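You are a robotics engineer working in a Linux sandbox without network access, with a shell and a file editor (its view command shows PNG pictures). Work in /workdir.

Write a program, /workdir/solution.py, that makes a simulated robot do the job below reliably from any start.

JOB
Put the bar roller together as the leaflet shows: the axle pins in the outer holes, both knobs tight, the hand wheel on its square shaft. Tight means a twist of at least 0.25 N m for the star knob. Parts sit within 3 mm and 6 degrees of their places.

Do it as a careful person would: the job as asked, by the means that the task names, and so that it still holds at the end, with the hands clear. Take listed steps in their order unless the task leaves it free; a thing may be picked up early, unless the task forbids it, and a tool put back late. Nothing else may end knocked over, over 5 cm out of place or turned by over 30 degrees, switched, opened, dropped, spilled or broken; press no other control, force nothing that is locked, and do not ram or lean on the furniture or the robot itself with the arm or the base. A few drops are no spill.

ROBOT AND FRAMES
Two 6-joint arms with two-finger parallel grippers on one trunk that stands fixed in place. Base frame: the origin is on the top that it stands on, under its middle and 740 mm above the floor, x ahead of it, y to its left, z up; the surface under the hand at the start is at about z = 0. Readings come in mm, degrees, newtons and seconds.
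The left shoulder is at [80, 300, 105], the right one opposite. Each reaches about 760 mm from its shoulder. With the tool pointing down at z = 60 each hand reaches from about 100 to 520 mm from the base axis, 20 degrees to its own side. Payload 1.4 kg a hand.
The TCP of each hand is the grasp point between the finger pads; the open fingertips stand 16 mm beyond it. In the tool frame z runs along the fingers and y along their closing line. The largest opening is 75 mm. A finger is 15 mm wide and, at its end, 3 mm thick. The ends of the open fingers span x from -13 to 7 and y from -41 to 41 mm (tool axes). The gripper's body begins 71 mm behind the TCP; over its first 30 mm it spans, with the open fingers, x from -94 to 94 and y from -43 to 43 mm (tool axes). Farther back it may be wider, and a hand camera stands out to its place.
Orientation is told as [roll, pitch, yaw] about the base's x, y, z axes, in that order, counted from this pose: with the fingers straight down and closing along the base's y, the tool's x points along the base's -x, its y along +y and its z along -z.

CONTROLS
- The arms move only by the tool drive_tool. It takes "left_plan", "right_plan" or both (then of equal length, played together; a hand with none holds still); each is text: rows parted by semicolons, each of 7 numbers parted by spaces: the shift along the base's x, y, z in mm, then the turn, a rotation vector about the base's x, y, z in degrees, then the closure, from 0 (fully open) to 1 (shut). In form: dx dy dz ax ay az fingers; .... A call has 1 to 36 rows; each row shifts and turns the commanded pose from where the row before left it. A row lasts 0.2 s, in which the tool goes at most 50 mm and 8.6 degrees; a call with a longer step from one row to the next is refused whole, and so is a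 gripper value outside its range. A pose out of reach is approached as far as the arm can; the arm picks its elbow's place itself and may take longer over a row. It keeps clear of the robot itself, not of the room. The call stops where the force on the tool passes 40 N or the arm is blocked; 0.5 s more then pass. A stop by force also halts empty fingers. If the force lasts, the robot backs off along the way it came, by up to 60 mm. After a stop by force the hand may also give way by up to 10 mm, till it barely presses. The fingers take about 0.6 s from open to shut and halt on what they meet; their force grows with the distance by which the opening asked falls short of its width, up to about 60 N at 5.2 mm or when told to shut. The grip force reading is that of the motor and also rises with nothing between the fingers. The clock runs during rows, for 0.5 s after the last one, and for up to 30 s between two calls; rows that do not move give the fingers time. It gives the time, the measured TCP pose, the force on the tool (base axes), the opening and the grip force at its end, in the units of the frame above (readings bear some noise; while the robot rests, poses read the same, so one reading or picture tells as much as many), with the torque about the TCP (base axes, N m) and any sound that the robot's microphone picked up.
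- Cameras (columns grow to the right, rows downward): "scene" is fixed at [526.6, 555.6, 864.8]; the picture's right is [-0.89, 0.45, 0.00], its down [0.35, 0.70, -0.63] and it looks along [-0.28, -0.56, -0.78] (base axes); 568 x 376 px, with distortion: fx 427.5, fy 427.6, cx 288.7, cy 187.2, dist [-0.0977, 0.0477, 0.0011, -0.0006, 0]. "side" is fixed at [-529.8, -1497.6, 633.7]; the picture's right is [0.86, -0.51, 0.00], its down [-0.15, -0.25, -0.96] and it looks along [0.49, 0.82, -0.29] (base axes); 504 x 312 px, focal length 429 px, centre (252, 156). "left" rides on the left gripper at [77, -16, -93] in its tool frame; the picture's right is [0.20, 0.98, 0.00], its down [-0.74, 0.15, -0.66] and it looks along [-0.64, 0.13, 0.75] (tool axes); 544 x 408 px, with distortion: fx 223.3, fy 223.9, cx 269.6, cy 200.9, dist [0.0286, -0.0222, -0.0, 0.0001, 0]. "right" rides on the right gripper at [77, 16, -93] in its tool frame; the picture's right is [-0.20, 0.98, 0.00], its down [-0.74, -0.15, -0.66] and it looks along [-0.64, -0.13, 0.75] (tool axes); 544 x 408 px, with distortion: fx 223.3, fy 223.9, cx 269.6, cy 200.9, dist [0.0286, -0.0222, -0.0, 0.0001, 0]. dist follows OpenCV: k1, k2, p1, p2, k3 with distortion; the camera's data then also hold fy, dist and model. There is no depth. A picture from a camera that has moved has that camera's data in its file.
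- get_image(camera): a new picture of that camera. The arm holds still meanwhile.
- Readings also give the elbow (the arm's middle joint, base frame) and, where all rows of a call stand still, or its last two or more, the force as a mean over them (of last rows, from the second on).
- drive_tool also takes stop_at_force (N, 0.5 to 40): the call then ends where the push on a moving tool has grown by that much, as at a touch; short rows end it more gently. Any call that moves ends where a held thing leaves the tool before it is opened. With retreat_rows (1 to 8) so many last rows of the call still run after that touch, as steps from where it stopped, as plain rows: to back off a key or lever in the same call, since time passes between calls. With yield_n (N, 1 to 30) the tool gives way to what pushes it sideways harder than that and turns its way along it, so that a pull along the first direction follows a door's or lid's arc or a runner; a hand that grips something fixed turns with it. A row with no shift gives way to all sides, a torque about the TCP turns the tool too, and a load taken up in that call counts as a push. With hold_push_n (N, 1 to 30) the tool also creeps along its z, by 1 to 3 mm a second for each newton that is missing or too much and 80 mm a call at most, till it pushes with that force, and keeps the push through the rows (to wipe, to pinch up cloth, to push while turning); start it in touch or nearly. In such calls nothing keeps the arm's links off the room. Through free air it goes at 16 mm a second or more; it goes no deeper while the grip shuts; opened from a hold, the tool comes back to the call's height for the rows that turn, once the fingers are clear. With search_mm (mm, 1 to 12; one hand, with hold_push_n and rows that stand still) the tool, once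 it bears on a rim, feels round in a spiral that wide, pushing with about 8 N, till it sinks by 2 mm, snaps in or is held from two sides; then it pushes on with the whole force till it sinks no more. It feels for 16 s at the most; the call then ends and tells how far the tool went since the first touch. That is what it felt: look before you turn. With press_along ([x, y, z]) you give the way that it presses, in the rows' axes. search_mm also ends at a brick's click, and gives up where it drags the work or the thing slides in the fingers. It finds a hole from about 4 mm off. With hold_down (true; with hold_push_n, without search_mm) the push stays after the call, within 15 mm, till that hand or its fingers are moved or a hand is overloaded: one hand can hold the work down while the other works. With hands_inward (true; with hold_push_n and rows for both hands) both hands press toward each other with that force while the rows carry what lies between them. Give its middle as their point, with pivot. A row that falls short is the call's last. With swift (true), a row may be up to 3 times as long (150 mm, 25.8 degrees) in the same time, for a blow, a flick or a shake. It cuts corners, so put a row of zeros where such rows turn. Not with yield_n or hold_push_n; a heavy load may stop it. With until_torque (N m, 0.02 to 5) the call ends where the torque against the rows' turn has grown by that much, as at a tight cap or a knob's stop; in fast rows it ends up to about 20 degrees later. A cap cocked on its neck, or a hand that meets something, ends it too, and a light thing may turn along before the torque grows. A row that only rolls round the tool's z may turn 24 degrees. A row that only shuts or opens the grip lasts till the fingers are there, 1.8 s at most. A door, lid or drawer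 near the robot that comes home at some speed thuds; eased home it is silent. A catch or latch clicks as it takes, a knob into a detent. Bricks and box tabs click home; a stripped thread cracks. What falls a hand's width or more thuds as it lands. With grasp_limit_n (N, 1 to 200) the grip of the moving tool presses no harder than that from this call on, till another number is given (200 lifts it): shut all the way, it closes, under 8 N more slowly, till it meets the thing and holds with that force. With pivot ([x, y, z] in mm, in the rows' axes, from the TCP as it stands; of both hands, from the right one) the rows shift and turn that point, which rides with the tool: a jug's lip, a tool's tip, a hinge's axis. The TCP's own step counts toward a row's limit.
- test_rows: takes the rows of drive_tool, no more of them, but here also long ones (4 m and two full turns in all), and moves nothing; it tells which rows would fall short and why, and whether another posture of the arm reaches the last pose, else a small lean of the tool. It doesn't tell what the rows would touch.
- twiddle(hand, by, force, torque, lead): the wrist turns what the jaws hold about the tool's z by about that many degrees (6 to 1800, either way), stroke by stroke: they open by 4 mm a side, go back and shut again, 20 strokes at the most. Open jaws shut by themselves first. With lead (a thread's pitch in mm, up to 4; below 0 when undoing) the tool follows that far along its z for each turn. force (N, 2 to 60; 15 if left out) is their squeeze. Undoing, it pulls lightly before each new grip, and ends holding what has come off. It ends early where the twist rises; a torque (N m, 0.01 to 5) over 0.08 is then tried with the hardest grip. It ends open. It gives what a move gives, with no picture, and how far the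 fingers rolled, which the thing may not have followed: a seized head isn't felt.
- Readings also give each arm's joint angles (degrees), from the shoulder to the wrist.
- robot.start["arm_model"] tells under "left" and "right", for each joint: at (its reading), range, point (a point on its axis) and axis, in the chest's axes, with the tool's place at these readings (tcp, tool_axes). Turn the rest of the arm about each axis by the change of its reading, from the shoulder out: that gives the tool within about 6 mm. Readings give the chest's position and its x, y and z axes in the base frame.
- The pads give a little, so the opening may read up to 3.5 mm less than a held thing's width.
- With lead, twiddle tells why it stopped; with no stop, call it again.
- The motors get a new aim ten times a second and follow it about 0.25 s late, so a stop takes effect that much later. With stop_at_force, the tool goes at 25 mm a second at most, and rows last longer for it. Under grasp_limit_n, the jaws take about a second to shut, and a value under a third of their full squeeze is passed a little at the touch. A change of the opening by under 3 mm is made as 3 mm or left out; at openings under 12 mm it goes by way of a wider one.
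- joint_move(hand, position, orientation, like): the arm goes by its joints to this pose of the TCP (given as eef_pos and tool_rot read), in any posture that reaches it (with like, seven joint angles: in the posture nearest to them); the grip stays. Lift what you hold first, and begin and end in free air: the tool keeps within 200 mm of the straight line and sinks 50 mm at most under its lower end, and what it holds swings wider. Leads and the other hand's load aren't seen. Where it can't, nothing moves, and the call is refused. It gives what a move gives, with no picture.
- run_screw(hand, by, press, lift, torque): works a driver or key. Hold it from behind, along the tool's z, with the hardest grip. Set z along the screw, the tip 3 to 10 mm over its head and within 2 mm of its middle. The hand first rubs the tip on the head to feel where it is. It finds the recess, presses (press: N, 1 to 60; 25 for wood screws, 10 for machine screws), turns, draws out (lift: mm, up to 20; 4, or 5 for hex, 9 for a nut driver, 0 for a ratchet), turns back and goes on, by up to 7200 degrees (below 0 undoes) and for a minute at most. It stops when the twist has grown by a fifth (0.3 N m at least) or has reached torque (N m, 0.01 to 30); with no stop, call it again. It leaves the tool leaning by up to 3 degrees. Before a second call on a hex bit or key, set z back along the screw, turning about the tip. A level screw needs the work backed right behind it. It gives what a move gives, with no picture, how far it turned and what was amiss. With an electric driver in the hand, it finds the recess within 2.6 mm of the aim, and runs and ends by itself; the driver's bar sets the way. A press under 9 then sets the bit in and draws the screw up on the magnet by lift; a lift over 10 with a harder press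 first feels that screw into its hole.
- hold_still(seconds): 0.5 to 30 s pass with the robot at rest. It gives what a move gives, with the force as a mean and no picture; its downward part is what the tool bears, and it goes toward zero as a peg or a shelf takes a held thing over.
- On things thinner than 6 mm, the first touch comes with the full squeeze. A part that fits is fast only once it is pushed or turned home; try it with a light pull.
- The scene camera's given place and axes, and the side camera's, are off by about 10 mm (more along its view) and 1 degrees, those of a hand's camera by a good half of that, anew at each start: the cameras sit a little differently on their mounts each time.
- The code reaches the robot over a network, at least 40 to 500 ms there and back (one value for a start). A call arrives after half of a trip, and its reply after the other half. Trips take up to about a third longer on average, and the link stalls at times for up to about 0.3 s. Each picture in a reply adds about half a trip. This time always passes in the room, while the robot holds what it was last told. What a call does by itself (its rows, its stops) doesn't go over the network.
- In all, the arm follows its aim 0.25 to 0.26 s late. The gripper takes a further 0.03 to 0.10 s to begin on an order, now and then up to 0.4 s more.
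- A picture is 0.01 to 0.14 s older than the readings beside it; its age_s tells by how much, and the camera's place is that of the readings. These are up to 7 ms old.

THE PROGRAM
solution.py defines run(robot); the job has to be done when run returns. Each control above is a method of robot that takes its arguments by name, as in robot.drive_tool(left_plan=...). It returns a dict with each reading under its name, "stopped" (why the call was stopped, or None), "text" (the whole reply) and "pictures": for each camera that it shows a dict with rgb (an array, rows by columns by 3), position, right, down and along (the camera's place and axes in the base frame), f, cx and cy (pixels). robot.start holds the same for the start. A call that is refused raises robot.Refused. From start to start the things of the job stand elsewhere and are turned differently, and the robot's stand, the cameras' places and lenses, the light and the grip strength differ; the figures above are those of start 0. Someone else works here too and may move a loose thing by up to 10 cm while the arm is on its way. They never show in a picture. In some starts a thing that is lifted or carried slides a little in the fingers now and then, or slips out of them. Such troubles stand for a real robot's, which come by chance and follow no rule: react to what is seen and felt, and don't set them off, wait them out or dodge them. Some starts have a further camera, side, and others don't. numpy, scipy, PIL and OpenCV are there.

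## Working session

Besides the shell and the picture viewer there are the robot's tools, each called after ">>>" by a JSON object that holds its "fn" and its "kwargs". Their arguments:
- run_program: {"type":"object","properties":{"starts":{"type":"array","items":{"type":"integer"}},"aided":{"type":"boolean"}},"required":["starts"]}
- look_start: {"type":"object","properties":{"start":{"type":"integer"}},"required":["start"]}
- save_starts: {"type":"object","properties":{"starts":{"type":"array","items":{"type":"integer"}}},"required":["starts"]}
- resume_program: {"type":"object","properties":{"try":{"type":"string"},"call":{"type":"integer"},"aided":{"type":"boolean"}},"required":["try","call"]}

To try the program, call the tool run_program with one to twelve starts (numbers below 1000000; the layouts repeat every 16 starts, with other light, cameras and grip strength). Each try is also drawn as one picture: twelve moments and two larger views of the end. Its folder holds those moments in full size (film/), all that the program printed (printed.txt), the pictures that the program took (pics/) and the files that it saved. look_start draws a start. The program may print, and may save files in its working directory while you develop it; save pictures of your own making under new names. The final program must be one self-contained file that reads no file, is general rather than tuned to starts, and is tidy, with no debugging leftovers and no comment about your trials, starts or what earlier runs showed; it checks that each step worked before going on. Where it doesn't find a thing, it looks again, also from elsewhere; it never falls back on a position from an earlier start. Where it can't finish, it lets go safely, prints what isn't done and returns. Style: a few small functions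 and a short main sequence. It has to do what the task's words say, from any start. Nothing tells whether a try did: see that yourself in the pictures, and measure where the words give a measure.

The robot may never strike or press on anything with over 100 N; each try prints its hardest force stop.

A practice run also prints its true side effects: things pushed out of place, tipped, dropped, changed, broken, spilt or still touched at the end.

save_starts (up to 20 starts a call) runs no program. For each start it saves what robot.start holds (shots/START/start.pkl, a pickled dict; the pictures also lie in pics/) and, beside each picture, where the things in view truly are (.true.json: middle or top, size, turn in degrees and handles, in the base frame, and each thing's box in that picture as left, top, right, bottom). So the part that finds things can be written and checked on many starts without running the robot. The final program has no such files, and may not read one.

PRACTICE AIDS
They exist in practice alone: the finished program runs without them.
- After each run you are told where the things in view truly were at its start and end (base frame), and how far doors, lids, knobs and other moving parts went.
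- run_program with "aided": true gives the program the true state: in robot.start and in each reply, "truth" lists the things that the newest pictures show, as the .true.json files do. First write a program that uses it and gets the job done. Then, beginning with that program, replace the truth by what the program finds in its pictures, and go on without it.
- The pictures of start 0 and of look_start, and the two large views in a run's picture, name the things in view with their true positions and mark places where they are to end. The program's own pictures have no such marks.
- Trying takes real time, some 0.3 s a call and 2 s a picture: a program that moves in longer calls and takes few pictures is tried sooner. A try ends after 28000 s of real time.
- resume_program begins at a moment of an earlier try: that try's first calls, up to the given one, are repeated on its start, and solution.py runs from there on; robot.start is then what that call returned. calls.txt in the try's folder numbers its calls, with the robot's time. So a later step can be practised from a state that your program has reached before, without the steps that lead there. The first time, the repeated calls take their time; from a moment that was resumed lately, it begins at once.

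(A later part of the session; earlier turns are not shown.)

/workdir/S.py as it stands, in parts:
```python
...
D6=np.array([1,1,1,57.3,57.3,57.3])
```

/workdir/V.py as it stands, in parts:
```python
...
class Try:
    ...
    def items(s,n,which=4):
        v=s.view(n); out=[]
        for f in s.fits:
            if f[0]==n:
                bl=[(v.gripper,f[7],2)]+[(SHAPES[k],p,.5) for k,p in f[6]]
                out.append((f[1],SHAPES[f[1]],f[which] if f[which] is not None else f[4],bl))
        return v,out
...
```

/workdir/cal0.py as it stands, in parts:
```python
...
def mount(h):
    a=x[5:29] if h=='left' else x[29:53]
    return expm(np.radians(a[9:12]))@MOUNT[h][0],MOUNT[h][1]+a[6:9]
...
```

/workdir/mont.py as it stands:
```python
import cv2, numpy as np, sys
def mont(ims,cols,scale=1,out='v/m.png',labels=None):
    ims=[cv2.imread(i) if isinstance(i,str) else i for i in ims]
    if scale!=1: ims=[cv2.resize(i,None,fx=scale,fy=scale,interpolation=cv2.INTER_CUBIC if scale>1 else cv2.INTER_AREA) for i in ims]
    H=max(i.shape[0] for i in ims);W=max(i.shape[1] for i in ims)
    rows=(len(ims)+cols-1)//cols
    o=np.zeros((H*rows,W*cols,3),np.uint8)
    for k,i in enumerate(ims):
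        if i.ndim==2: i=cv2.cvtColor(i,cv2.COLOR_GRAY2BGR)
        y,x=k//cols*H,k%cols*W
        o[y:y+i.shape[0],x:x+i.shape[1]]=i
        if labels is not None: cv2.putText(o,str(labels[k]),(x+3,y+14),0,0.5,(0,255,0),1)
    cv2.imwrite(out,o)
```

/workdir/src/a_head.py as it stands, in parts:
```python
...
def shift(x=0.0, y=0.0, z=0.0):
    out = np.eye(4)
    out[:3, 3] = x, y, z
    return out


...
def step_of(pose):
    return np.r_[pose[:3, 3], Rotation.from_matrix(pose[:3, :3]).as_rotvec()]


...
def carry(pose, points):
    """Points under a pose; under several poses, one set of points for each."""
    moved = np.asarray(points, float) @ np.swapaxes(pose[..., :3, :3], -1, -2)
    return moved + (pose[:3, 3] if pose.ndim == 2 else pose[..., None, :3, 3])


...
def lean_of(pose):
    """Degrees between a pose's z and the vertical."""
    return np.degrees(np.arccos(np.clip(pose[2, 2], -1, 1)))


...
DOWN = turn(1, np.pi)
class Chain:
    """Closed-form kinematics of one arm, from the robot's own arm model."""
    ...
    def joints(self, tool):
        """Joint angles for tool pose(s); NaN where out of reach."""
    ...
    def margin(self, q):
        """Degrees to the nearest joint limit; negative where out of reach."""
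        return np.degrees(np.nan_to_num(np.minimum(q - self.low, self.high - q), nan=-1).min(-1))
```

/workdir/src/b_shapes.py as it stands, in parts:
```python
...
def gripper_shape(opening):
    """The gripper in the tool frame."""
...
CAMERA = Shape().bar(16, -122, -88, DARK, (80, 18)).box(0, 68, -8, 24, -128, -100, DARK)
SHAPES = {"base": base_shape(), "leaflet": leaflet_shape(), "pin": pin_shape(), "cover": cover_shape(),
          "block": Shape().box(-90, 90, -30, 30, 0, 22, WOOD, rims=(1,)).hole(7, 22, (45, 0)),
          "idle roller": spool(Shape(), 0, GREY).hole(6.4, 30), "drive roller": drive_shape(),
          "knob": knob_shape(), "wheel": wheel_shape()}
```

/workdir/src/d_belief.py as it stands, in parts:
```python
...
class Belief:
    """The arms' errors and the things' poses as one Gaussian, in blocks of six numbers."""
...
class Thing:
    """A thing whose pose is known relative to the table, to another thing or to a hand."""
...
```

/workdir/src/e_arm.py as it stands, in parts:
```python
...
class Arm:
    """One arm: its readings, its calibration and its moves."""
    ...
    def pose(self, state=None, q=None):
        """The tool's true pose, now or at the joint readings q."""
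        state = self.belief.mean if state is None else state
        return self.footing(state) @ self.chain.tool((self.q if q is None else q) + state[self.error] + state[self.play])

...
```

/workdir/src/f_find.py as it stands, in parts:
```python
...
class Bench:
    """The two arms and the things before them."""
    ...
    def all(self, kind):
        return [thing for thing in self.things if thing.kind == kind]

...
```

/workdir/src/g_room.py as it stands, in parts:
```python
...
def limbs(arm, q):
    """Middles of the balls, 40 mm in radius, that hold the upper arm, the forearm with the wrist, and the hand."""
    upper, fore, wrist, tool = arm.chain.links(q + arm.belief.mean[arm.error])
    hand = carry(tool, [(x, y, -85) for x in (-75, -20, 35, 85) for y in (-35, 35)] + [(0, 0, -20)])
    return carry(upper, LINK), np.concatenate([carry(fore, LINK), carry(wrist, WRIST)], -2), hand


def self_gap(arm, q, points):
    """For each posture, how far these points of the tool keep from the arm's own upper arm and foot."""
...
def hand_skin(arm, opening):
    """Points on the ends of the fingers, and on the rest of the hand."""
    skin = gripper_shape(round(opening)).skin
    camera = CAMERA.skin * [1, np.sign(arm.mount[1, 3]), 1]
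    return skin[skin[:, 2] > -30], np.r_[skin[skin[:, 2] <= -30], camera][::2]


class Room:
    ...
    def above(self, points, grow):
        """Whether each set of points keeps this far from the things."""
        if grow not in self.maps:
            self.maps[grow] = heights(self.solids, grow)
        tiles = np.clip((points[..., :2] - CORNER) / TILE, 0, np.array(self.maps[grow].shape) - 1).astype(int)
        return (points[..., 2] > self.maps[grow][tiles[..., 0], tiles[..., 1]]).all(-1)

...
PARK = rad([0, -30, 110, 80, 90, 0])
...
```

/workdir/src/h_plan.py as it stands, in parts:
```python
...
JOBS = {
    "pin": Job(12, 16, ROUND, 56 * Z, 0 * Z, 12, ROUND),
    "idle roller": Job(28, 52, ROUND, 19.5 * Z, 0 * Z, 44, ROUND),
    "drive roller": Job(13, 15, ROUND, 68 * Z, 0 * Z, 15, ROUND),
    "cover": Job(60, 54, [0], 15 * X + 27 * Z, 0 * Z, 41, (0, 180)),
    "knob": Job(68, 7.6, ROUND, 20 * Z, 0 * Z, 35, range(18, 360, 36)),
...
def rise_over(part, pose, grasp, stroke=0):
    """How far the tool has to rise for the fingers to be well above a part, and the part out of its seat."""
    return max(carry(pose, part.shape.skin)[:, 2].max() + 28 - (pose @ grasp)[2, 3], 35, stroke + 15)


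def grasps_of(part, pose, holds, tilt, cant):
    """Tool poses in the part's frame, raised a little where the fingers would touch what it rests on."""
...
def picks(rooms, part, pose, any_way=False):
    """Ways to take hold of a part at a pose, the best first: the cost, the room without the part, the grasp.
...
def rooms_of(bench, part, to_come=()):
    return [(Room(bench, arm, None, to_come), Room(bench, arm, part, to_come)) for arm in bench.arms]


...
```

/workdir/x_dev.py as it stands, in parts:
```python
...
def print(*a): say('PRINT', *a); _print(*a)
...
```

```bash
cd /workdir; for s in 44 45; do echo == $s; grep -E "CHAOS|search|find|PRINT|plan |STEP" runs/031_start$s/log.txt | awk 'NR>13' | cut -c1-190 | head -150 | uniq -f2; done
```

```text
== 44
[45 87s] STEP pin (0, 66)
[48 93s] plan pin left 1.4 tilt 10 
[87 142s] STEP pin (0, -66)
[90 144s] plan pin left 3.8 tilt 30 
[105 166s] CHAOS pin [ 14.3 116.7 125.4]
[107 168s] PRINT the pin slipped out of the fingers
[107 168s] STEP TROUBLE
[150 232s]   search pin 0 1.33 [305.4  34.2   6. ] 90
[150 232s]   search pin 10 1.36 [300.4  19.2  16. ] 90
[150 232s]   search pin 26 1.03 [301.4  31.2  32. ] 90
[150 232s]   search pin 45 1.00 [ -40. -184.   51.] 90
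[150 232s]   search pin 68 0.89 [ 13.6 -73.8  74. ] 90
[150 232s] find pin True [303.2  21.4  14.2 -62.8  72.8  65.4] TRUE 310 67 z-2 t74 | 316 -14 z12 t0
[155 251s] plan pin left 6.8 tilt 60 RELAY [170.  60.   0.   0.   0. -45.]
[162 263s] PRINT the pin is not where it should be
[162 263s] STEP TROUBLE
[206 330s]   search pin 0 1.34 [302.9  31.7   6. ] 90
[206 330s]   search pin 10 1.29 [300.4  24.2  16. ] 90
[206 330s]   search pin 26 1.19 [298.9  28.7  32. ] 90
[206 330s]   search pin 45 1.02 [ -40.  -241.5   51. ] 90
[206 330s]   search pin 68 0.95 [ 343.8 -376.1   74. ] 90
[206 330s] find pin True [299.9  25.5   6.  -60.8  74.3  60.8] TRUE 308 67 z-2 t74 | 316 -14 z12 t0
[210 330s] plan pin left 8.1 tilt 50 RELAY [250.  60.   0.   0.   0.  30.]
[247 396s] PRINT the pin is not where it should be
[247 396s] STEP TROUBLE
[289 460s]   search pin 0 1.65 [238.1  53.    6. ] 90
[289 460s] find pin True [237.6  55.    6.  -26.2  87.2  26.2] TRUE 267 77 z-2 t90 | 316 -14 z12 t0
[296 473s] plan pin left 1.5 tilt 80 RELAY [ 204.   100.     6.  -127.3    0.   127.3]
[309 516s] PRINT the pin slipped out of the fingers
[309 516s] STEP TROUBLE
[351 578s]   search pin 0 1.65 [240.6  55.5   6. ] 90
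[351 578s] find pin True [240.5  56.4   6.  -26.4  87.2  26.4] TRUE 270 78 z-2 t90 | 316 -14 z12 t0
[364 591s] plan pin right 1.3 tilt 105 RELAY [ 186.  -156.     6.    35.2   84.9  -35.2]
[409 686s] plan pin right 7.0 tilt 60 RELAY [250.  60.   0.   0.   0.   0.]
[460 770s] plan pin right 1.2 tilt 10 
[558 889s] STEP idle roller (0, 66)
[561 893s] plan idle roller right 2.1 tilt 10 
[574 913s] CHAOS idle roller [-29.8  74.6 118.7]
[576 916s] PRINT the idle roller slipped out of the fingers
[576 916s] STEP TROUBLE
[619 979s]   search idle roller 0 2.00 [237.5  15.    0. ] 0
[619 979s] find idle roller True [237.5  16.1   0.    0.    0.   -0. ] TRUE 176 175 z0 t0 | 239 19 z0 t0
[622 991s] plan idle roller right 2.8 tilt 10 
[674 1067s] STEP idle roller (0, -66)
[682 1073s] plan idle roller left 2.0 tilt 15 RELAY [170.  20.   0.   0.   0.  15.]
[722 1126s] plan idle roller right 2.2 tilt 10 
[741 1155s] CHAOS idle roller [-32.2 -17.3 118.3]
[743 1158s] PRINT the idle roller slipped out of the fingers
[743 1158s] STEP TROUBLE
[785 1218s]   search drive roller 0 1.52 [195.  -81.5  22. ] 90
[785 1218s] find drive roller True [193.7 -80.8  22.   89.6  53.5 -89.6] TRUE 175 -124 z-9 t90
[785 1218s]   search idle roller 0 1.85 [ 240. -105.    0.] 0
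[785 1218s] find idle roller True [ 239.1 -103.9   -0.     0.     0.     0. ] TRUE 244 -101 z0 t180 | 317 -14 z28 t0
[788 1234s] plan idle roller right 2.4 tilt 15 
[840 1310s] STEP drive roller (52, 0)
[840 1310s] PRINT the drive roller cannot be reached
[840 1310s] STEP TROUBLE
[900 1386s] plan drive roller left 3.0 tilt 105 RELAY [370.  270.   22.  -75.7  58.1  58.1]
[934 1486s] PRINT the drive roller is not where it should be
[934 1486s] STEP TROUBLE
[976 1548s]   search drive roller 0 1.70 [361.5 270.   22. ] 90
[976 1548s] find drive roller True [361.1 269.8  22.  -66.9  70.8  66.9] TRUE 357 328 z-3 t90
[983 1559s] plan drive roller left 6.3 tilt 60 RELAY [210. -60.   0.   0.   0.  15.]
[1030 1638s] plan drive roller right 2.8 tilt 15 
[1043 1662s] CHAOS drive roller [25.8 13.5 77. ]
[1045 1664s] PRINT the drive roller slipped out of the fingers
[1045 1664s] STEP TROUBLE
[1088 1731s]   search drive roller 0 0.65 [ 365.  -117.5    0. ] 0
[1088 1731s]   search drive roller 10 1.17 [317.6 -67.8  32. ] 90
[1088 1731s]   search drive roller 26 1.41 [312.6 -75.3  48. ] 90
[1088 1731s]   search drive roller 45 1.27 [305.1 -85.3  67. ] 90
[1088 1731s]   search drive roller 68 0.85 [295.1 -95.3  90. ] 90
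[1088 1731s] find drive roller True [311.  -74.3  48.9  34.5  84.2  -4. ] TRUE 361 -90 z20 t90
[1106 1761s] plan drive roller right 2.2 tilt 105 RELAY [ 231.2 -161.2   22.   -99.    57.2  110.4]
[1149 1883s] plan drive roller right 5.6 tilt 60 RELAY [170. -60.   0.   0.   0. 135.]
[1194 1973s] plan drive roller right 2.8 tilt 15 
[1248 2047s] STEP cover (0, 0)
[1259 2049s] plan cover right 1.3 tilt 15 RELAY [ 337.5 -367.     0.    -0.    -0.  -120. ]
[1292 2098s] plan cover right 2.7 tilt 10 
[1339 2173s] STEP knob (56, 76)
[1342 2175s] plan knob right 3.2 tilt 10 
[1355 2196s] CHAOS knob [ 64.   -0.2 174.7]
[1357 2198s] PRINT the knob slipped out of the fingers
[1357 2198s] STEP TROUBLE
[1400 2262s]   search knob 0 1.87 [432.5 -65.    0. ] 0
[1400 2262s] find knob True [431.7 -66.7  -0.    0.    0.   -4.2] TRUE 179 -247 z0 t0 | 436 -58 z0 t0
[1417 2270s] plan knob right 5.0 tilt 10 
[1599 2664s] STEP knob (56, -76)
[1599 2664s] PRINT the knob cannot be reached
[1599 2664s] STEP TROUBLE
[1641 2723s] PRINT the knob cannot be reached
[1641 2723s] STEP TROUBLE
[1683 2785s] PRINT the knob cannot be reached
[1683 2785s] STEP TROUBLE
[1725 2847s] PRINT the knob cannot be reached
[1725 2847s] STEP TROUBLE
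[1767 2908s] PRINT the knob cannot be reached
[1767 2908s] STEP TROUBLE
[1809 2970s] PRINT the knob cannot be reached
[1809 2970s] STEP TROUBLE
[1851 3032s] PRINT the knob cannot be reached
[1851 3032s] STEP TROUBLE
[1893 3094s] PRINT the knob cannot be reached
[1893 3094s] STEP TROUBLE
[1935 3156s] PRINT the knob cannot be reached
[1935 3156s] STEP TROUBLE
[1977 3219s] PRINT the knob cannot be reached
[1977 3219s] STEP TROUBLE
[2019 3280s] PRINT the knob cannot be reached
[2019 3280s] STEP TROUBLE
[2061 3341s] PRINT the knob cannot be reached
[2061 3341s] PRINT Giving up, as it keeps going wrong. Not done: knob, knob, wheel
[2061 3341s] STEP TROUBLE
[2065 3350s] STEP END
[2065 3350s] PRINT calls 2065 sim 3350 s cpu 827 s
== 45
[44 83s] STEP pin (0, 66)
[47 88s] plan pin right 1.5 tilt 15 
[60 106s] CHAOS pin [-17.5 144.8  54.7]
[62 108s] PRINT the pin slipped out of the fingers
[62 108s] STEP TROUBLE
[104 163s]   search pin 0 1.45 [382.5 -12.5   6. ] 90
[104 163s]   search pin 10 1.32 [ 365.4 -438.3   16. ] 90
[104 163s]   search pin 26 1.31 [ -13.6 -438.8   32. ] 90
[104 163s]   search pin 45 1.28 [ -40.  -516.5   51. ] 90
[104 163s]   search pin 68 1.15 [122.5 276.   74. ] 90
[104 163s] find pin True [382.9 -13.9   6.  -93.7  49.5  93.7] TRUE 219 144 z5 t0 | 371 16 z-2 t90
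[107 182s] plan pin left 2.9 tilt 20 
[119 200s] CHAOS pin [-69.  246.8  54.8]
[121 201s] PRINT the pin slipped out of the fingers
[121 201s] STEP TROUBLE
[163 254s]   search pin 0 1.64 [255.5  37.7   6. ] 90
[163 254s] find pin True [256.8  40.1   6.  -84.5  58.   84.5] TRUE 252 70 z0 t90 | 371 16 z-2 t90
[169 265s] plan pin left 8.3 tilt 50 RELAY [ 170.  -60.    0.   -0.   -0. -135.]
[184 297s] PRINT the pin slipped out of the fingers
[184 297s] STEP TROUBLE
[226 352s]   search drive roller 0 1.53 [407.1  24.1  22. ] 90
[226 352s] find drive roller True [407.9  19.8  22.  -26.9  87.2  26.8] TRUE 455 46 z-9 t90
[226 352s]   search pin 0 1.74 [390.3  -0.3   6. ] 90
[226 352s] find pin True [388.3   1.9   6.  -97.9  45.1  97.9] TRUE 252 70 z0 t90 | 372 26 z-2 t90
[238 372s] plan pin left 9.1 tilt 50 RELAY [ 170.  -60.    0.   -0.   -0. -135.]
[280 437s] plan pin right 1.5 tilt 15 
[293 458s] PRINT the pin slipped out of the fingers
[293 458s] STEP TROUBLE
[335 514s]   search pin 0 1.57 [151.2 -28.6   6. ] 90
[335 514s] find pin True [150.6 -26.9   6.  -53.6  78.   53.6] TRUE 170 4 z-2 t90 | 252 70 z0 t90
[345 526s] plan pin left 1.2 tilt 80 RELAY [ 354.   276.     6.  -100.8   41.8  100.8]
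[388 597s] plan pin left 6.1 tilt 55 RELAY [ 250.   60.    0.   -0.   -0. -105.]
[431 658s] plan pin right 1.9 tilt 15 
[470 704s] STEP pin (0, -66)
[470 704s] PRINT the pin cannot be reached
[470 704s] STEP TROUBLE
[512 760s] PRINT the pin cannot be reached
[512 760s] STEP TROUBLE
[554 820s] PRINT the pin cannot be reached
[554 820s] STEP TROUBLE
[596 878s] PRINT the pin cannot be reached
[596 878s] STEP TROUBLE
[638 937s] PRINT the pin cannot be reached
[638 937s] STEP TROUBLE
[680 997s] PRINT the pin cannot be reached
[680 997s] STEP TROUBLE
[722 1057s] PRINT the pin cannot be reached
[722 1057s] STEP TROUBLE
[764 1116s] PRINT the pin cannot be reached
[764 1116s] STEP TROUBLE
[806 1175s] PRINT the pin cannot be reached
[806 1175s] STEP TROUBLE
[848 1234s] PRINT the pin cannot be reached
[848 1234s] STEP TROUBLE
[890 1295s] PRINT the pin cannot be reached
[890 1295s] STEP TROUBLE
[932 1353s] PRINT the pin cannot be reached
[932 1353s] PRINT Giving up, as it keeps going wrong. Not done: pin, idle roller, idle roller, drive roller, cover, knob, knob, knob, wheel
[932 1353s] STEP TROUBLE
[936 1364s] STEP END
[936 1364s] PRINT calls 936 sim 1364 s cpu 307 s
```

```bash
cd /workdir && grep -H "slipped" runs/0[12]*/printed.txt runs/030*/printed.txt 2>/dev/null | sort | uniq -c; ls -d runs/0[23]* | wc -l; ls runs/031_start45 runs/031_start45/film | head -60 | tr '\n' ' '
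```

```text
      1 runs/021_start1/printed.txt:<run_path>.Trouble: the knob slipped out of the fingers
      1 runs/023_start9/printed.txt:the pin slipped out of the fingers
      1 runs/027_start20/printed.txt:the wheel slipped out of the fingers
      1 runs/027_start28/printed.txt:the idle roller slipped out of the fingers
      1 runs/028_start28/printed.txt:the drive roller slipped out of the fingers
      1 runs/028_start29/printed.txt:the drive roller slipped out of the fingers
      1 runs/028_start31/printed.txt:the pin slipped out of the fingers
      1 runs/030_start21/printed.txt:the idle roller slipped out of the fingers
50
runs/031_start45: calls.txt ck0.pkl ck121.pkl ck184.pkl ck293.pkl ck44.pkl ck470.pkl ck512.pkl ck554.pkl ck596.pkl ck62.pkl ck638.pkl ck680.pkl ck722.pkl ck764.pkl ck806.pkl ck848.pkl ck890.pkl ck932.pkl ck936.pkl film film.png glides.pkl log.pkl log.txt pics printed.txt solution.py  runs/031_start45/film: 00_0s.png 01_39s.png 02_100s.png 03_143s.png 04_215s.png 05_302s.png 06_440s.png 07_627s.png 08_861s.png 09_1007s.png 10_1184s.png 11_1364s.png 
```

View /workdir/runs/031_start45/film.png

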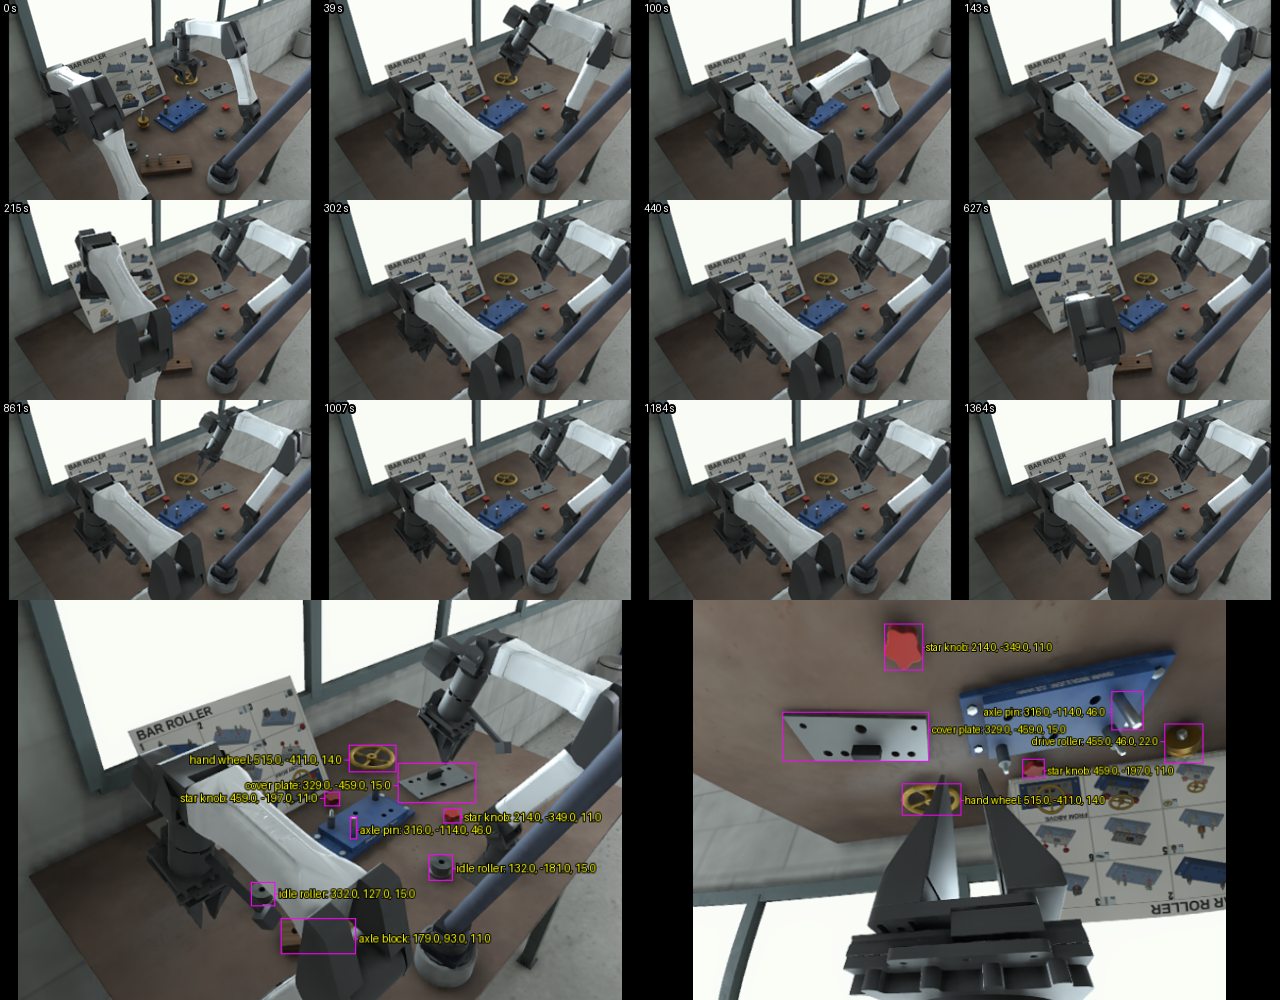

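```bash
cd /workdir && for r in 023_start9 027_start20 027_start28 028_start28 028_start29 028_start31 030_start21; do echo == $r; n=$(grep -n "slipped" runs/$r/log.txt | head -1 | cut -d: -f1); sed -n "$((n-7)),$((n))p" runs/$r/log.txt | cut -c1-200; sed -n "$n,\$p" runs/$r/log.txt | grep -E "find " | head -1 | cut -c1-200; done; cat t44.py | head -40
```

```text
== 023_start9
[143 229s]    glide [ 0.5 -0.1  1.7] [ 0.  -0.2  0.3] F [-1.7, -2.3, 2.4] L
[144 229s]    block ok 0.67/2.6/118 [146.9  35.6   0.   -0.    0.1 -58. ] TRUE 145 44 z0 t0 y-57
[144 229s]    pin ok 0.61/0.7/68 [135.7  52.9   5.    0.4   0.8 -58. ] TRUE 134 60 z5 t0 y-57
[145 231s]    glide [-0.3  0.   0.1] [-0.1 -0.1 -0.2] F [-0.7, 0.0, 1.8] L
[146 232s] grip right 0 -> 10.9 50.3
[147 232s]    pin ok 0.67/2.5/21 H[  9.3  -0.6  52.7  12.7   4.7 134.3] B[-182.7  241.8    6.7    0.2   -0.   -56.3] TRUE 134 61 z5 t1 y-57
[148 235s] !! drive_tool ['stopped in row 6 (right hand): the held thing left the tool; the commanded pose is now the measured one']
[148 235s] PRINT the pin slipped out of the fingers
== 027_start20
[880 1309s]    glide [-0.4 -0.6 -1.5] [-0.   0.1  0.4] F [-4.0, 2.3, -2.5] L
[881 1310s]    glide [ 0.3 -0.1 -0.1] [0.  0.  0.1] F [-3.1, 1.0, -1.7] L
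[882 1312s] grip right 0 -> 27.4 59.2
[883 1312s]    wheel ok 0.85/0.7/304 H[  1.6  -0.5  26.4  -5.5  14.5 -44.8] B[ 240.1 -315.8    2.6   -0.6    0.    34.2] TRUE 506 -496 z0 t0 y-146
[884 1314s]    glide [ -3.2   1.  -11.2] [-0.2  1.3  0.1] F [-6.0, 3.1, -3.8] L
[885 1314s]    wheel ok 0.88/0.9/305 H[  1.5  -0.6  26.2  -5.6  14.5 -45. ] B[ 236.3 -314.7   26.4    0.3    1.1   34.5] TRUE 502 -494 z22 t1 y-146
[886 1317s] !! drive_tool ['stopped in row 5 (right hand): the held thing left the tool; the commanded pose is now the measured one']
[886 1317s] PRINT the wheel slipped out of the fingers
[928 1375s] find wheel True [ 508.5 -493.4   -0.    -0.     0.1   34.1]
== 027_start28
[166 205s]    glide [-0.6 -0.  -0.4] [-0.1  0.2  0.1] F [-0.1, 0.3, 2.0] L
[167 205s]    idle roller ok 0.57/2.6/187 [214.1  17.4   0.1   0.    0.1  -0. ] TRUE 215 21 z0 t0 y-75
[168 206s] grip right 0 -> 42.4 51.1
[169 206s]    idle roller ok 0.59/1.2/137 H[ 3.3 -0.4 17.2  4.9  8.9 60.1] B[-100.5  100.6    0.2    0.3   -0.2    1.5] TRUE 216 20 z0 t0 y-74
[170 209s]    glide [-1.5 -2.8 -6.1] [-0.   1.  -0.1] F [1.4, 3.4, -4.7] L
[171 209s]    idle roller ok 0.64/3.6/166 H[11.5 -0.2 37.3  5.   9.2 60.2] B[-104.9   92.    11.4   -1.1    0.6    1.5] TRUE 212 12 z10 t1 y-73
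[172 212s] !! drive_tool ['stopped in row 6 (right hand): the held thing left the tool; the commanded pose is now the measured one']
[172 212s] PRINT the idle roller slipped out of the fingers
[215 266s] find leaflet False False
== 028_start28
[314 364s]    glide [-0.5 -0.7 -0. ] [-0.   0.1 -0.1] F [-2.4, -4.2, 0.1] L
[315 365s]    glide [ 1.   0.6 -0.6] [ 0.  -0.2  0. ] F [-4.7, -6.5, -2.9] L
[316 366s]    glide [-1.1  0.6  0.1] [-0.2  0.   0. ] F [1.9, 2.3, -1.7] L
[317 366s]    glide [ 0.5 -0.5 -0.3] [0.1 0.1 0.1] F [-1.0, -0.7, -0.9] L
[318 366s]    drive roller ok 0.71/0.7/269 [218.5 -75.4   0.   -0.    0.1  -4.3] TRUE 222 -72 z0 t0 y151
[319 368s] grip right 0 -> 14.4 51.4
[320 368s]    drive roller ok 0.76/1.2/201 H[11.4 -0.1 67.1  3.4  9.5 43.6] B[-94.    8.6   0.2   0.3   0.   -1.9] TRUE 222 -72 z0 t0 y151
[321 371s] PRINT the drive roller slipped out of the fingers
[366 427s] find drive roller True [218.5 -78.1   0.   -0.1   0.  -19.2]
== 028_start29
[273 365s]    glide [ 0.9 -0.4 -2.6] [-0.1  0.1 -0. ] F [1.4, 1.1, -1.2] L
[274 366s]    glide [0.2 0.2 0.3] [-0.  0. -0.] F [-5.3, -5.4, -3.4] L
[275 366s]    drive roller ok 0.82/1.2/273 [388.5   7.8  -0.   -0.1  -0.   -3.4] TRUE 396 7 z0 t0 y-3
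[276 367s]    glide [ 0.5 -0.  -0.2] [ 0.  -0.  -0.6] F [6.5, 4.7, 1.8] L
[277 368s] grip right 0 -> 14.6 50.1
[278 368s]    drive roller ok 0.83/1.2/202 H[18.   0.4 65.5  6.1 14.5 47.2] B[ 79.6 186.6   0.5   0.    0.2  -5.4] TRUE 396 7 z0 t0 y-3
[279 372s] !! drive_tool ['stopped in row 8 (right hand): the held thing left the tool; the commanded pose is now the measured one']
[279 372s] PRINT the drive roller slipped out of the fingers
[321 433s] find drive roller True [384.7   5.8  -0.   -0.1  -0.   -2.4]
== 028_start31
[92 135s]    block ok 0.78/0.7/50 [ 177.3   84.2   -0.    -0.     0.  -123.9] TRUE 179 82 z0 t0 y-124
[92 135s]    pin ok 0.75/0.8/68 [ 213.7  138.     5.    -0.4   -0.5 -123.9] TRUE 215 136 z5 t0 y-124
[93 136s] grip right 0 -> 10.8 52.2
[94 136s]    pin ok 0.68/0.6/32 H[  23.3    0.3   49.5  -35.8    4.7 -161.4] B[-101.2  315.4    5.4   -0.2   -0.4 -124. ] TRUE 214 136 z5 t0 y-124
[95 138s]    glide [-0.2 -1.9 -4.6] [ 0.   0.8 -0. ] F [-0.4, -3.5, -5.2] L
[96 138s]    pin ok 0.80/0.6/65 H[  24.     0.3   49.4  -36.3    4.8 -161.3] B[-101.9  312.1   39.4   -1.2   -1.4 -124. ] TRUE 214 133 z38 t1 y-124
[97 141s] !! drive_tool ['stopped in row 5 (right hand): the held thing left the tool; the commanded pose is now the measured one']
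[97 141s] PRINT the pin slipped out of the fingers
[234 326s] find pin True [ 29.5 207.5   6.    0.2  90.   -0.2]
== 030_start21
[148 196s]    glide [ 0.6 -1.7  0.8] [ 0.1 -0.2 -0.2] F [-0.2, 0.2, -2.8] L
[149 197s]    glide [0.4 0.6 1.1] [ 0.1 -0.3  0.2] F [2.4, -5.9, -0.2] L
[150 199s] grip left 0 -> 42.6 51.3
[151 199s]    idle roller ok 0.86/0.5/144 H[  1.9   0.1  19.5  -4.1   9.5 -44.8] B[-151.5   59.7    0.6    0.2   -0.1   -2.1] TRUE 164 79 z0 t0 y91
[152 201s]    glide [-1.2  2.5 -5.5] [-0.3  1.   0.1] F [-0.7, -0.3, -6.7] L
[153 201s]    idle roller ok 0.87/0.9/134 H[  1.5  -0.1  19.5  -4.    9.2 -44.8] B[-152.7   62.3   33.4    1.     0.3   -2.1] TRUE 163 82 z32 t1 y89
[154 205s] !! drive_tool ['stopped in row 5 (left hand): the held thing left the tool; the commanded pose is now the measured one']
[154 205s] PRINT the idle roller slipped out of the fingers
[197 263s] find idle roller True [237.4  54.9   0.    0.    0.   -0. ]
from V import *
import S,time
class R: pass
def bench_of(d,first=0):
    T=Try(d); r=R(); n0=int(d.split('start')[1]); r.start=pickle.load(open(f'shots/{n0%16}/start.pkl','rb'))
    ns=sorted(T.views); ns=[n for n in ns if n>first][:18]; b=Bench(r); views=[]
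    for arm in b.arms:
        vs=[]
        for n in ns:
            p,h,op,_=T.views[n]
            if h!=arm.hand: continue
            arm.reply={h+'_opening':op}; rd=[c[3] for c in T.calls if c[0]==n-1][0]
            if not vs:
                told=shift(*p['position']); told[:3,:3]=Rotation.from_matrix(np.array([p['right'],p['down'],p['along']]).T).as_matrix(); arm.mount=inv(readpose(rd,h))@told
            v=arm.view({**p,'rgb':cv2.imread(T.file[n])[:,:,::-1]}); v.n=n; vs.append(v)
        arm.learn_camera(vs); views+=vs
    return b,views
if __name__=='__main__':
    b,views=bench_of(sys.argv[1]); b.find(b.base,views,spread(20,20,.3,.1,.1,5)); t=b.things[1]
    sights=[(v,np.float32(b.sight(v,None)),v.shadow(b.blockers(v,t))) for v in views]
    for s,p in candidates('leaflet',sights,5):
        t.put(p,ON_TABLE); print('%.2f'%s,step_of(p)*D6,[(v.n,round(b.fit(v,t).support,2)) for v in b.best_views(t,views)[:3]])
    print([a.table_tone for a in b.arms])
    m=[np.uint8(255*np.clip(overhead(sights,z,c),0,1))[::-1,::-1] for z,c in ((4,WHITE),(44,YELLOW))]
    mont([cv2.cvtColor(x,cv2.COLOR_GRAY2BGR) for x in m]+[v.rgb[:,:,::-1].copy() for v in views if v.n in (10,16,28,34)],3)
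```

```bash
cd /workdir && cat S.py; cat V.py | head -30; cat mk.sh; cat x_exp.py; cat t9.py
```

```text
import glob as _g, pickle
for _f in sorted(_g.glob('/workdir/src/*.py')): exec(compile(open(_f).read(),_f,'exec'))
from mont import mont
np.set_printoptions(precision=2,suppress=True,linewidth=170)
def show(view,items,scale=3,pad=25,crop=True,gam=1):
    im=cv2.resize(view.rgb[:,:,::-1],None,fx=scale,fy=scale,interpolation=cv2.INTER_CUBIC); allq=[]
    if gam!=1: im=(255*(im/255.)**gam).astype(np.uint8)
    for k,it in enumerate(items):
        shape,pose=it[:2]; bl=it[2] if len(it)>2 else ()
        m=view.edge_marks(shape,pose,bl,3)
        if m is None: continue
        allq.append(m[1])
        for u in m[1]: cv2.circle(im,tuple(np.int32(np.rint((u+.5)*scale-.5))),1 if scale>2 else 0,[(0,255,0),(255,0,255),(0,255,255),(255,255,0)][k%4],-1)
    if crop and allq:
        q=np.vstack(allq); lo=np.clip(q.min(0)*scale-pad,0,None).astype(int); hi=(q.max(0)*scale+pad).astype(int); im=im[lo[1]:hi[1],lo[0]:hi[0]]
    return im
def readpose(rd,h):
    T=shift(*rd[h+'_eef_pos']); T[:3,:3]=Rotation.from_euler('xyz',rd[h+'_tool_rot'],degrees=True).as_matrix()@DOWN[:3,:3]; return T
def survey(n): return pickle.load(open(f'/workdir/runs/00{7 if n<8 else 8}_start{n}/log.pkl','rb'))
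def truths(n):
    import json
    T={}
    for f in _g.glob(f'/workdir/shots/{n%16}/pics/*.true.json'):
        for t in json.load(open(f))['things']: T[(t['name'],tuple(t['centre']))]=t
    return [t for k,t in sorted(T.items())]
def show(view,items,scale=3,pad=25,crop=True,gam=1):
    im=cv2.resize(view.rgb[:,:,::-1],None,fx=scale,fy=scale,interpolation=cv2.INTER_CUBIC); allq=[]
    if gam!=1: im=(255*(im/255.)**gam).astype(np.uint8)
    for k,it in enumerate(items):
        m=view.samples(it[0],it[1],it[2] if len(it)>2 else ())[1]
        if not len(m): continue
        allq.append(m)
        for u in m: cv2.circle(im,tuple(np.int32(np.rint((u+.5)*scale-.5))),1 if scale>2 else 0,[(0,255,0),(255,0,255),(0,255,255),(255,255,0)][k%4],-1)
    if crop and allq:
        q=np.vstack(allq); lo=np.clip(q.min(0)*scale-pad,0,None).astype(int); hi=(q.max(0)*scale+pad).astype(int); im=im[lo[1]:hi[1],lo[0]:hi[0]]
    return im
D6=np.array([1,1,1,57.3,57.3,57.3])
from S import *
import sys,os,json,glob as _g
class Try:
    def __init__(s,d):
        s.d=d if d.startswith('runs') else 'runs/'+d
        s.views,s.fits,s.calls=pickle.load(open(s.d+'/log.pkl','rb'))
        pics=sorted((f for f in _g.glob(s.d+'/pics/*.json') if not f.endswith('true.json')),key=lambda f:int(os.path.basename(f).split('_')[0]))
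        J=[(f,json.load(open(f))) for f in pics]; s.file={}; k=len(J)-1
        for n in sorted(s.views,reverse=True):
            p,h=s.views[n][:2]
            while k>=0 and not (h in J[k][0] and np.allclose(J[k][1]['position'],p['position'],atol=.06)): k-=1
            s.file[n]=J[k][0][:-5]+'.png'; k-=1
    def view(s,n):
        p,h,op,tone=s.views[n]; v=View({**p,'rgb':cv2.imread(s.file[n])[:,:,::-1]}); v.gripper=gripper_shape(round(op)); v.hand=h; v.opening=op; return v
    def items(s,n,which=4):
        v=s.view(n); out=[]
        for f in s.fits:
            if f[0]==n:
                bl=[(v.gripper,f[7],2)]+[(SHAPES[k],p,.5) for k,p in f[6]]
                out.append((f[1],SHAPES[f[1]],f[which] if f[which] is not None else f[4],bl))
        return v,out
    def show(s,n,kinds=None,which=4,box=None,scale=2,gam=1,marks=True):
        v,it=s.items(n,which); it=[i[1:] for i in it if kinds is None or i[0] in kinds]
        im=show(v,it if marks else [],scale,crop=False,gam=gam)
        if box: im=im[box[1]*scale:box[3]*scale,box[0]*scale:box[2]*scale]
        return im
if __name__=='__main__':
    T=Try(sys.argv[1]); ns=[int(a) for a in sys.argv[2].split(',')]; box=eval(os.environ.get('BOX','None')); sc=int(os.environ.get('SC',1 if len(ns)>2 and not box else 2))
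    mont([T.show(n,box=box,scale=sc,which=int(os.environ.get('W',4)),gam=float(os.environ.get('G',1)),marks=not os.environ.get('RAW')) for n in ns],int(os.environ.get('C',min(3,len(ns)))),labels=ns)
#!/bin/bash
# mk.sh TRY CALL : builds solution.py with x_exp.py and the checkpoint embedded
cd /workdir; python3 -c "
import base64,zlib
open('x_ck.py','w').write('CK=(%s,%r)\n'%($2,base64.b64encode(zlib.compress(open('runs/$1/ck$2.pkl','rb').read()))))"
python3 build.py x_dev.py x_ck.py ${3:-x_exp.py}
def experiment(robot):
    b = restore(robot)
    stand_down(b); survey(b)
    for step in STEPS[1:2]: persist(b, install, *step)
from t7 import *
SEATS={'pin':PIN_HOLES,'idle roller':PIN_HOLES,'drive roller':[DRIVE_HOLE],'cover':[(0,0)],'knob':STUDS,'wheel':[DRIVE_HOLE]}
BASES={0:(315,-79),1:(214,-178),2:(315,-78),3:(316,-131),4:(265,-180),5:(316,21),6:(322,-25),7:(315,25),8:(325,-182),9:(315,-180),10:(316,-70),11:(316,-83),12:(318,-62),13:(318,-181),14:(317,-81),15:(316,-179)}
def truth_bench(n):
    s=pickle.load(open(f'shots/{n}/start.pkl','rb')); r=R(); r.start=s; b=Bench(r); T=truths(n)
    b.base.put(shift(*BASES[n]),ON_TABLE)
    for t in b.things[1:]:
        x=[x for x in T if x['name']==NAMES.get(t.kind,t.kind)][0]; T.remove(x); yaw=rad(x['yaw']+(90 if t.kind in('cover','leaflet') else 0))
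        p=shift(*x['centre'][:2],5 if t.kind=='pin' else 0)@turn(2,yaw)@shift({'cover':-27,'leaflet':-96}.get(t.kind,0))
        if x['tilt']>45: p=shift(*x['centre'][:2])@turn(2,rad(-16))@shift(-50.5,0,22)@ON_SIDE
        t.put(p,ON_TABLE)
    for a in b.arms: a.q=a.aim=PARK
    return b
Arm.grip=lambda *a:None
def _permits(arm,tools):
    return self_gap(arm,arm.joints(tools),np.r_[gripper_shape(48).skin,CAMERA.skin*[1,np.sign(arm.mount[1,3]),1]]).min()>8
Arm.permits=_permits
def _x():
    return b
if __name__=='__main__':
  for n in map(int,sys.argv[1:]):
    b=truth_bench(n); out=[]; t0=time.time()
    def move(b,p): out.append('EARLY %s%.1f t%.0f '%(p.arm.hand[0],p.cost,lean_of(DOWN@p.grasp))+fmt(p.seat)); p.part.put(p.seat,ON_TABLE)
    import S; S.move=move; b.surveys=1; make_way(b)
    for kind,ats in SEATS.items():
        for at in ats:
          for rep in range(3):
            seat=b.base.pose()@shift(*at,JOBS[kind].height); t1=time.time()
            p=choose(b,[t for t in b.all(kind) if t.parent is not b.base],seat@turn(2,rad(JOBS[kind].turns)))
            if not p: out.append(kind[:2]+' NONE'); break
            out.append(kind[:2]+(' %s%.1f t%.0f r%.0f/%.0f'%(p.arm.hand[0],p.cost,lean_of(DOWN@p.grasp),*[np.degrees(p.arm.joints(x@p.grasp)[5]) for x in(p.part.pose(),p.seat)]))+('' if p.stroke else ' RELAY'+fmt(p.seat)+'%.0fs'%(time.time()-t1)))
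            if p.stroke: p.part.put(inv(b.base.pose())@p.seat,ON_TABLE,b.base); break
            p.part.put(p.seat,ON_TABLE)
    print(n,' | '.join(out),'%.0fs'%(time.time()-t0),flush=True)
```

```bash
cd /workdir && cat > t54.py <<'EOF'
from S import *
import S,sys,time
def load(run,n):
    st=pickle.load(open(f'runs/{run}/ck{n}.pkl','rb')); b=Bench.__new__(Bench); b.belief=Belief()
    b.arms=[Arm.__new__(Arm) for _ in st['arms']]; b.things=[Thing.__new__(Thing) for _ in st['things']]; b.base=b.things[0]; b.surveys=1
    vars(b.belief).update(st['belief'])
    for a,d,c in zip(b.arms,st['arms'],st['chains']):
        a.answers={}; vars(a).update(d); a.belief=b.belief; a.chain=Chain.__new__(Chain); vars(a.chain).update(c); a.load,a.task=[None if d[k] is None else b.things[d[k]] for k in('load','task')]
    for t,d in zip(b.things,st['things']):
        vars(t).update(d); t.belief=b.belief; t.shape=SHAPES[t.kind]; t.parent=None if d['parent'] is None else (b.things+b.arms)[d['parent']]
    return b
Arm.grip=lambda *a:None
Arm.permits=lambda arm,tools: self_gap(arm,arm.joints(tools),np.r_[gripper_shape(48).skin,CAMERA.skin*[1,np.sign(arm.mount[1,3]),1]]).min()>8
if __name__=='__main__':
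  for run,n,kind in (('031_start44',1641,'knob'),('031_start45',512,'pin'),('031_start44',840,'drive roller')):
    b=load(run,n)
    for t in b.things: print('  ',t.kind,t.known,t.home,step_of(t.pose())*D6)
    part=[t for t in b.all(kind) if not t.home][0]
    for spare in (16,10,6):
        S.SPARE=spare; t0=time.time()
        p=picks(rooms_of(b,part),part,part.pose(),True if kind=='knob' else False)
        print(run,spare,len(p),[(round(c,1),r.arm.hand,round(lean_of(DOWN@g))) for c,r,g in p[:4]],time.time()-t0)
EOF
python3 t54.py
```

```text
   base True False [311.33 -85.79  -0.23  -0.04   0.15  -1.6 ]
   leaflet True False [481.81  53.87   0.51  -0.1    0.    -9.05]
   wheel True False [ 555.79 -316.71   -0.2    -0.31    0.04   70.06]
   cover True True [311.84 -86.33  59.48   0.17   0.05  -1.88]
   block True False [280.31 202.1   -0.44  -0.05   0.07 -91.26]
   drive roller True True [363.24 -87.1   12.85   0.28  -0.18 138.34]
   knob True True [ 369.61  -11.34   67.56   -0.2     0.02 -139.03]
   knob True False [432.08 -66.67  -0.03   0.03   0.03  -4.43]
   idle roller True True [ 309.55 -151.76   27.96   -0.07    0.09  -31.34]
   idle roller True True [313.46 -19.89  27.68  -0.12   0.69  -1.5 ]
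   pin True True [ 313.38  -20.     12.04   -0.27    0.19 -121.53]
   pin True True [ 309.52 -151.75   11.83   -0.09    0.13  -31.83]
031_start44 16 0 [] 1.021843433380127
031_start44 10 1 [(np.float64(4.0), 'right', 17)] 0.8830733299255371
031_start44 6 0 [] 1.0080077648162842
   base True False [ 309.99 -179.44    0.3    -0.09    0.05   -0.06]
   leaflet True False [500.33 -26.53   0.31  -0.01  -0.18  -1.57]
   wheel True False [ 510.93 -412.1    -0.13   -0.28   -0.03   14.91]
   cover True False [ 349.57 -465.93   -0.01    0.05    0.22  164.81]
   block True False [ 173.95   93.27   -0.01    0.01    0.13 -127.45]
   drive roller True False [407.99  19.54  21.93 -26.79  87.16  26.74]
   knob True False [ 208.5  -347.97    0.01    0.06    0.03   51.14]
   knob True False [ 454.01 -195.97   -0.05    0.08    0.11   48.3 ]
   idle roller True False [326.37 128.21   0.01  -0.02   0.03   0.01]
   idle roller True False [ 126.14 -180.32    0.04   -0.05    0.17   -0.02]
   pin True False [150.78 -26.85   6.   -53.56  77.98  53.56]
   pin True True [ 310.38 -113.29   12.41    0.11    0.22 -135.07]
031_start45 16 0 [] 0.46144580841064453
031_start45 10 0 [] 0.4659767150878906
031_start45 6 0 [] 0.4635274410247803
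   base True False [311.15 -85.91  -0.06  -0.05   0.13  -1.6 ]
   leaflet True False [481.6   53.91   0.36  -0.11  -0.04  -9.04]
   wheel True False [ 555.39 -316.67   -0.12   -0.27    0.07   70.07]
   cover True False [ 353.81 -332.92   -0.02    0.14    0.2   176.3 ]
   block True False [280.06 202.06  -0.34  -0.09   0.1  -91.22]
   drive roller True False [193.8  -80.99  21.98  89.65  53.48 -89.57]
   knob True False [ 170.08 -248.06   -0.01    0.05    0.08   -6.15]
   knob True False [ 426.94 -321.64   -0.01    0.07    0.05   27.38]
   idle roller True True [ 309.08 -152.17   28.11   -0.09    0.04  -31.34]
   idle roller True True [313.98 -20.02  27.61  -0.03   0.44  -1.51]
   pin True True [ 313.21  -19.81   11.31   -0.71    0.2  -121.51]
   pin True True [ 309.36 -151.96   11.94   -0.22    0.05  -31.83]
031_start44 16 0 [] 0.4669063091278076
031_start44 10 0 [] 0.46317386627197266
031_start44 6 0 [] 0.4454050064086914
```

```bash
cd /workdir && cat > t55.py <<'EOF'
from t54 import *
from collections import Counter
def why(room,q,opening,near,far):
    arm=room.arm; ok=arm.chain.margin(q)>3; q=np.where(ok[:,None],q,PARK); tool=arm.pose(q=q)
    tips,body=hand_skin(arm,opening); _,fore,hand=limbs(arm,q)
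    c=np.array([ok,room.above(carry(tool,tips),near),room.above(carry(tool,body),far),room.above(fore,48),room.other.query(np.concatenate([fore,hand],1))[0].min(1)>98+far,self_gap(arm,q,np.r_[tips,body])>far-4]).T
    return ['J' if not r[0] else ''.join(n for n,v in zip('JTBFOS',r) if not v) for r in c]
for run,n,kind in (('031_start44',1641,'knob'),('031_start45',512,'pin'),('031_start44',840,'drive roller')):
    b=load(run,n); part=[t for t in b.all(kind) if not t.home][0]; pose=part.pose(); print(run,kind,pose[:3,3],pose[:3,2])
    for full,empty in rooms_of(b,part):
      for spare in (16,8):
        C=Counter(); H=Counter()
        for tilt in range(-105,106,5):
            g=grasps_of(part,pose,range(0,360,5),tilt,0); T=pose@g
            lo=why(full,full.arm.joints(T),JOBS[kind].width+spare,2.5,7); hi=why(full,full.arm.joints(shift(z=rise_over(part,pose,g[0]))@T),JOBS[kind].width+spare,7,10)
            C.update(a+'/'+c for a,c in zip(lo,hi) if a!='J')
        print('  ',full.arm.hand,spare,sorted(C.items(),key=lambda x:len(x[0]))[:12])
EOF
python3 t55.py
```

```text
031_start44 knob [432.08 -66.67  -0.03] [ 0. -0.  1.]
   left 16 [('B/', 16), ('B/B', 64), ('B/J', 35), ('BF/', 10), ('TB/', 2), ('B/T', 1), ('TB/J', 2), ('BF/J', 7), ('BF/B', 46), ('B/TB', 12), ('TB/B', 10), ('BF/T', 1)]
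   left 8 [('B/', 38), ('B/B', 74), ('B/J', 36), ('BF/', 15), ('BF/B', 67), ('BF/J', 8), ('TB/B', 1), ('TB/J', 1), ('BF/T', 4), ('BF/F', 1), ('TBF/J', 20), ('TBF/B', 3)]
   right 16 [('B/', 67), ('B/B', 207), ('B/J', 12), ('TB/', 1), ('BF/', 5), ('B/T', 1), ('TB/B', 37), ('BF/J', 14), ('TB/J', 1), ('BF/B', 91), ('B/TB', 15), ('TBF/J', 35)]
   right 8 [('B/', 131), ('B/B', 193), ('B/J', 13), ('TB/', 1), ('BF/', 12), ('BF/B', 122), ('BF/J', 21), ('TB/B', 19), ('B/TB', 11), ('BF/T', 1), ('BF/F', 1), ('TBF/J', 28)]
031_start45 pin [150.78 -26.85   6.  ] [ 0.36  0.93 -0.  ]
   left 16 [('T/', 150), ('TF/', 5), ('T/J', 19), ('T/B', 1), ('TB/', 62), ('TF/F', 6), ('TF/B', 1), ('TB/B', 64), ('TF/J', 1), ('TBF/', 18), ('TB/J', 2), ('TBF/F', 22)]
   left 8 [('T/', 145), ('TF/', 6), ('T/J', 19), ('T/B', 1), ('TB/', 65), ('TF/F', 9), ('TB/B', 66), ('TF/J', 1), ('TBF/', 19), ('TB/J', 2), ('TBF/F', 16), ('TF/BF', 1)]
   right 16 [('T/', 111), ('T/J', 14), ('TB/', 4), ('TB/J', 5), ('TB/O', 1), ('TB/B', 5), ('TBF/', 3), ('TBF/J', 8), ('TB/BO', 1), ('TBF/F', 4), ('TBF/BF', 18)]
   right 8 [('T/', 113), ('T/J', 15), ('TB/', 3), ('TB/J', 4), ('TB/O', 1), ('TB/B', 4), ('TBF/', 3), ('TF/F', 1), ('TBF/J', 8), ('TB/BO', 1), ('TBF/F', 3), ('TBF/BF', 18)]
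031_start44 drive roller [193.8  -80.99  21.98] [-0.48 -0.88 -0.  ]
   left 16 [('/', 1), ('/O', 4), ('T/', 4), ('O/J', 4), ('O/O', 14), ('T/O', 3), ('BO/J', 4), ('BO/O', 3), ('TO/O', 1), ('TF/F', 13), ('TBF/F', 30), ('TBO/J', 1)]
   left 8 [('T/', 5), ('/O', 1), ('O/J', 3), ('O/O', 7), ('T/O', 5), ('TO/O', 8), ('TB/O', 1), ('TF/F', 13), ('TO/J', 1), ('TBF/F', 32), ('TBO/J', 5), ('TBO/O', 7)]
   right 16 [('/', 1), ('T/', 104), ('S/', 10), ('TB/', 22), ('TF/', 13), ('TS/', 3), ('S/S', 2), ('TBF/', 31), ('TF/F', 8), ('TBS/', 7), ('TB/B', 4), ('BS/S', 39)]
   right 8 [('T/', 94), ('S/', 1), ('TB/', 36), ('TF/', 17), ('TS/', 12), ('S/S', 2), ('T/S', 1), ('TBF/', 28), ('TF/F', 10), ('TBS/', 7), ('TB/B', 1), ('BS/S', 16)]
```

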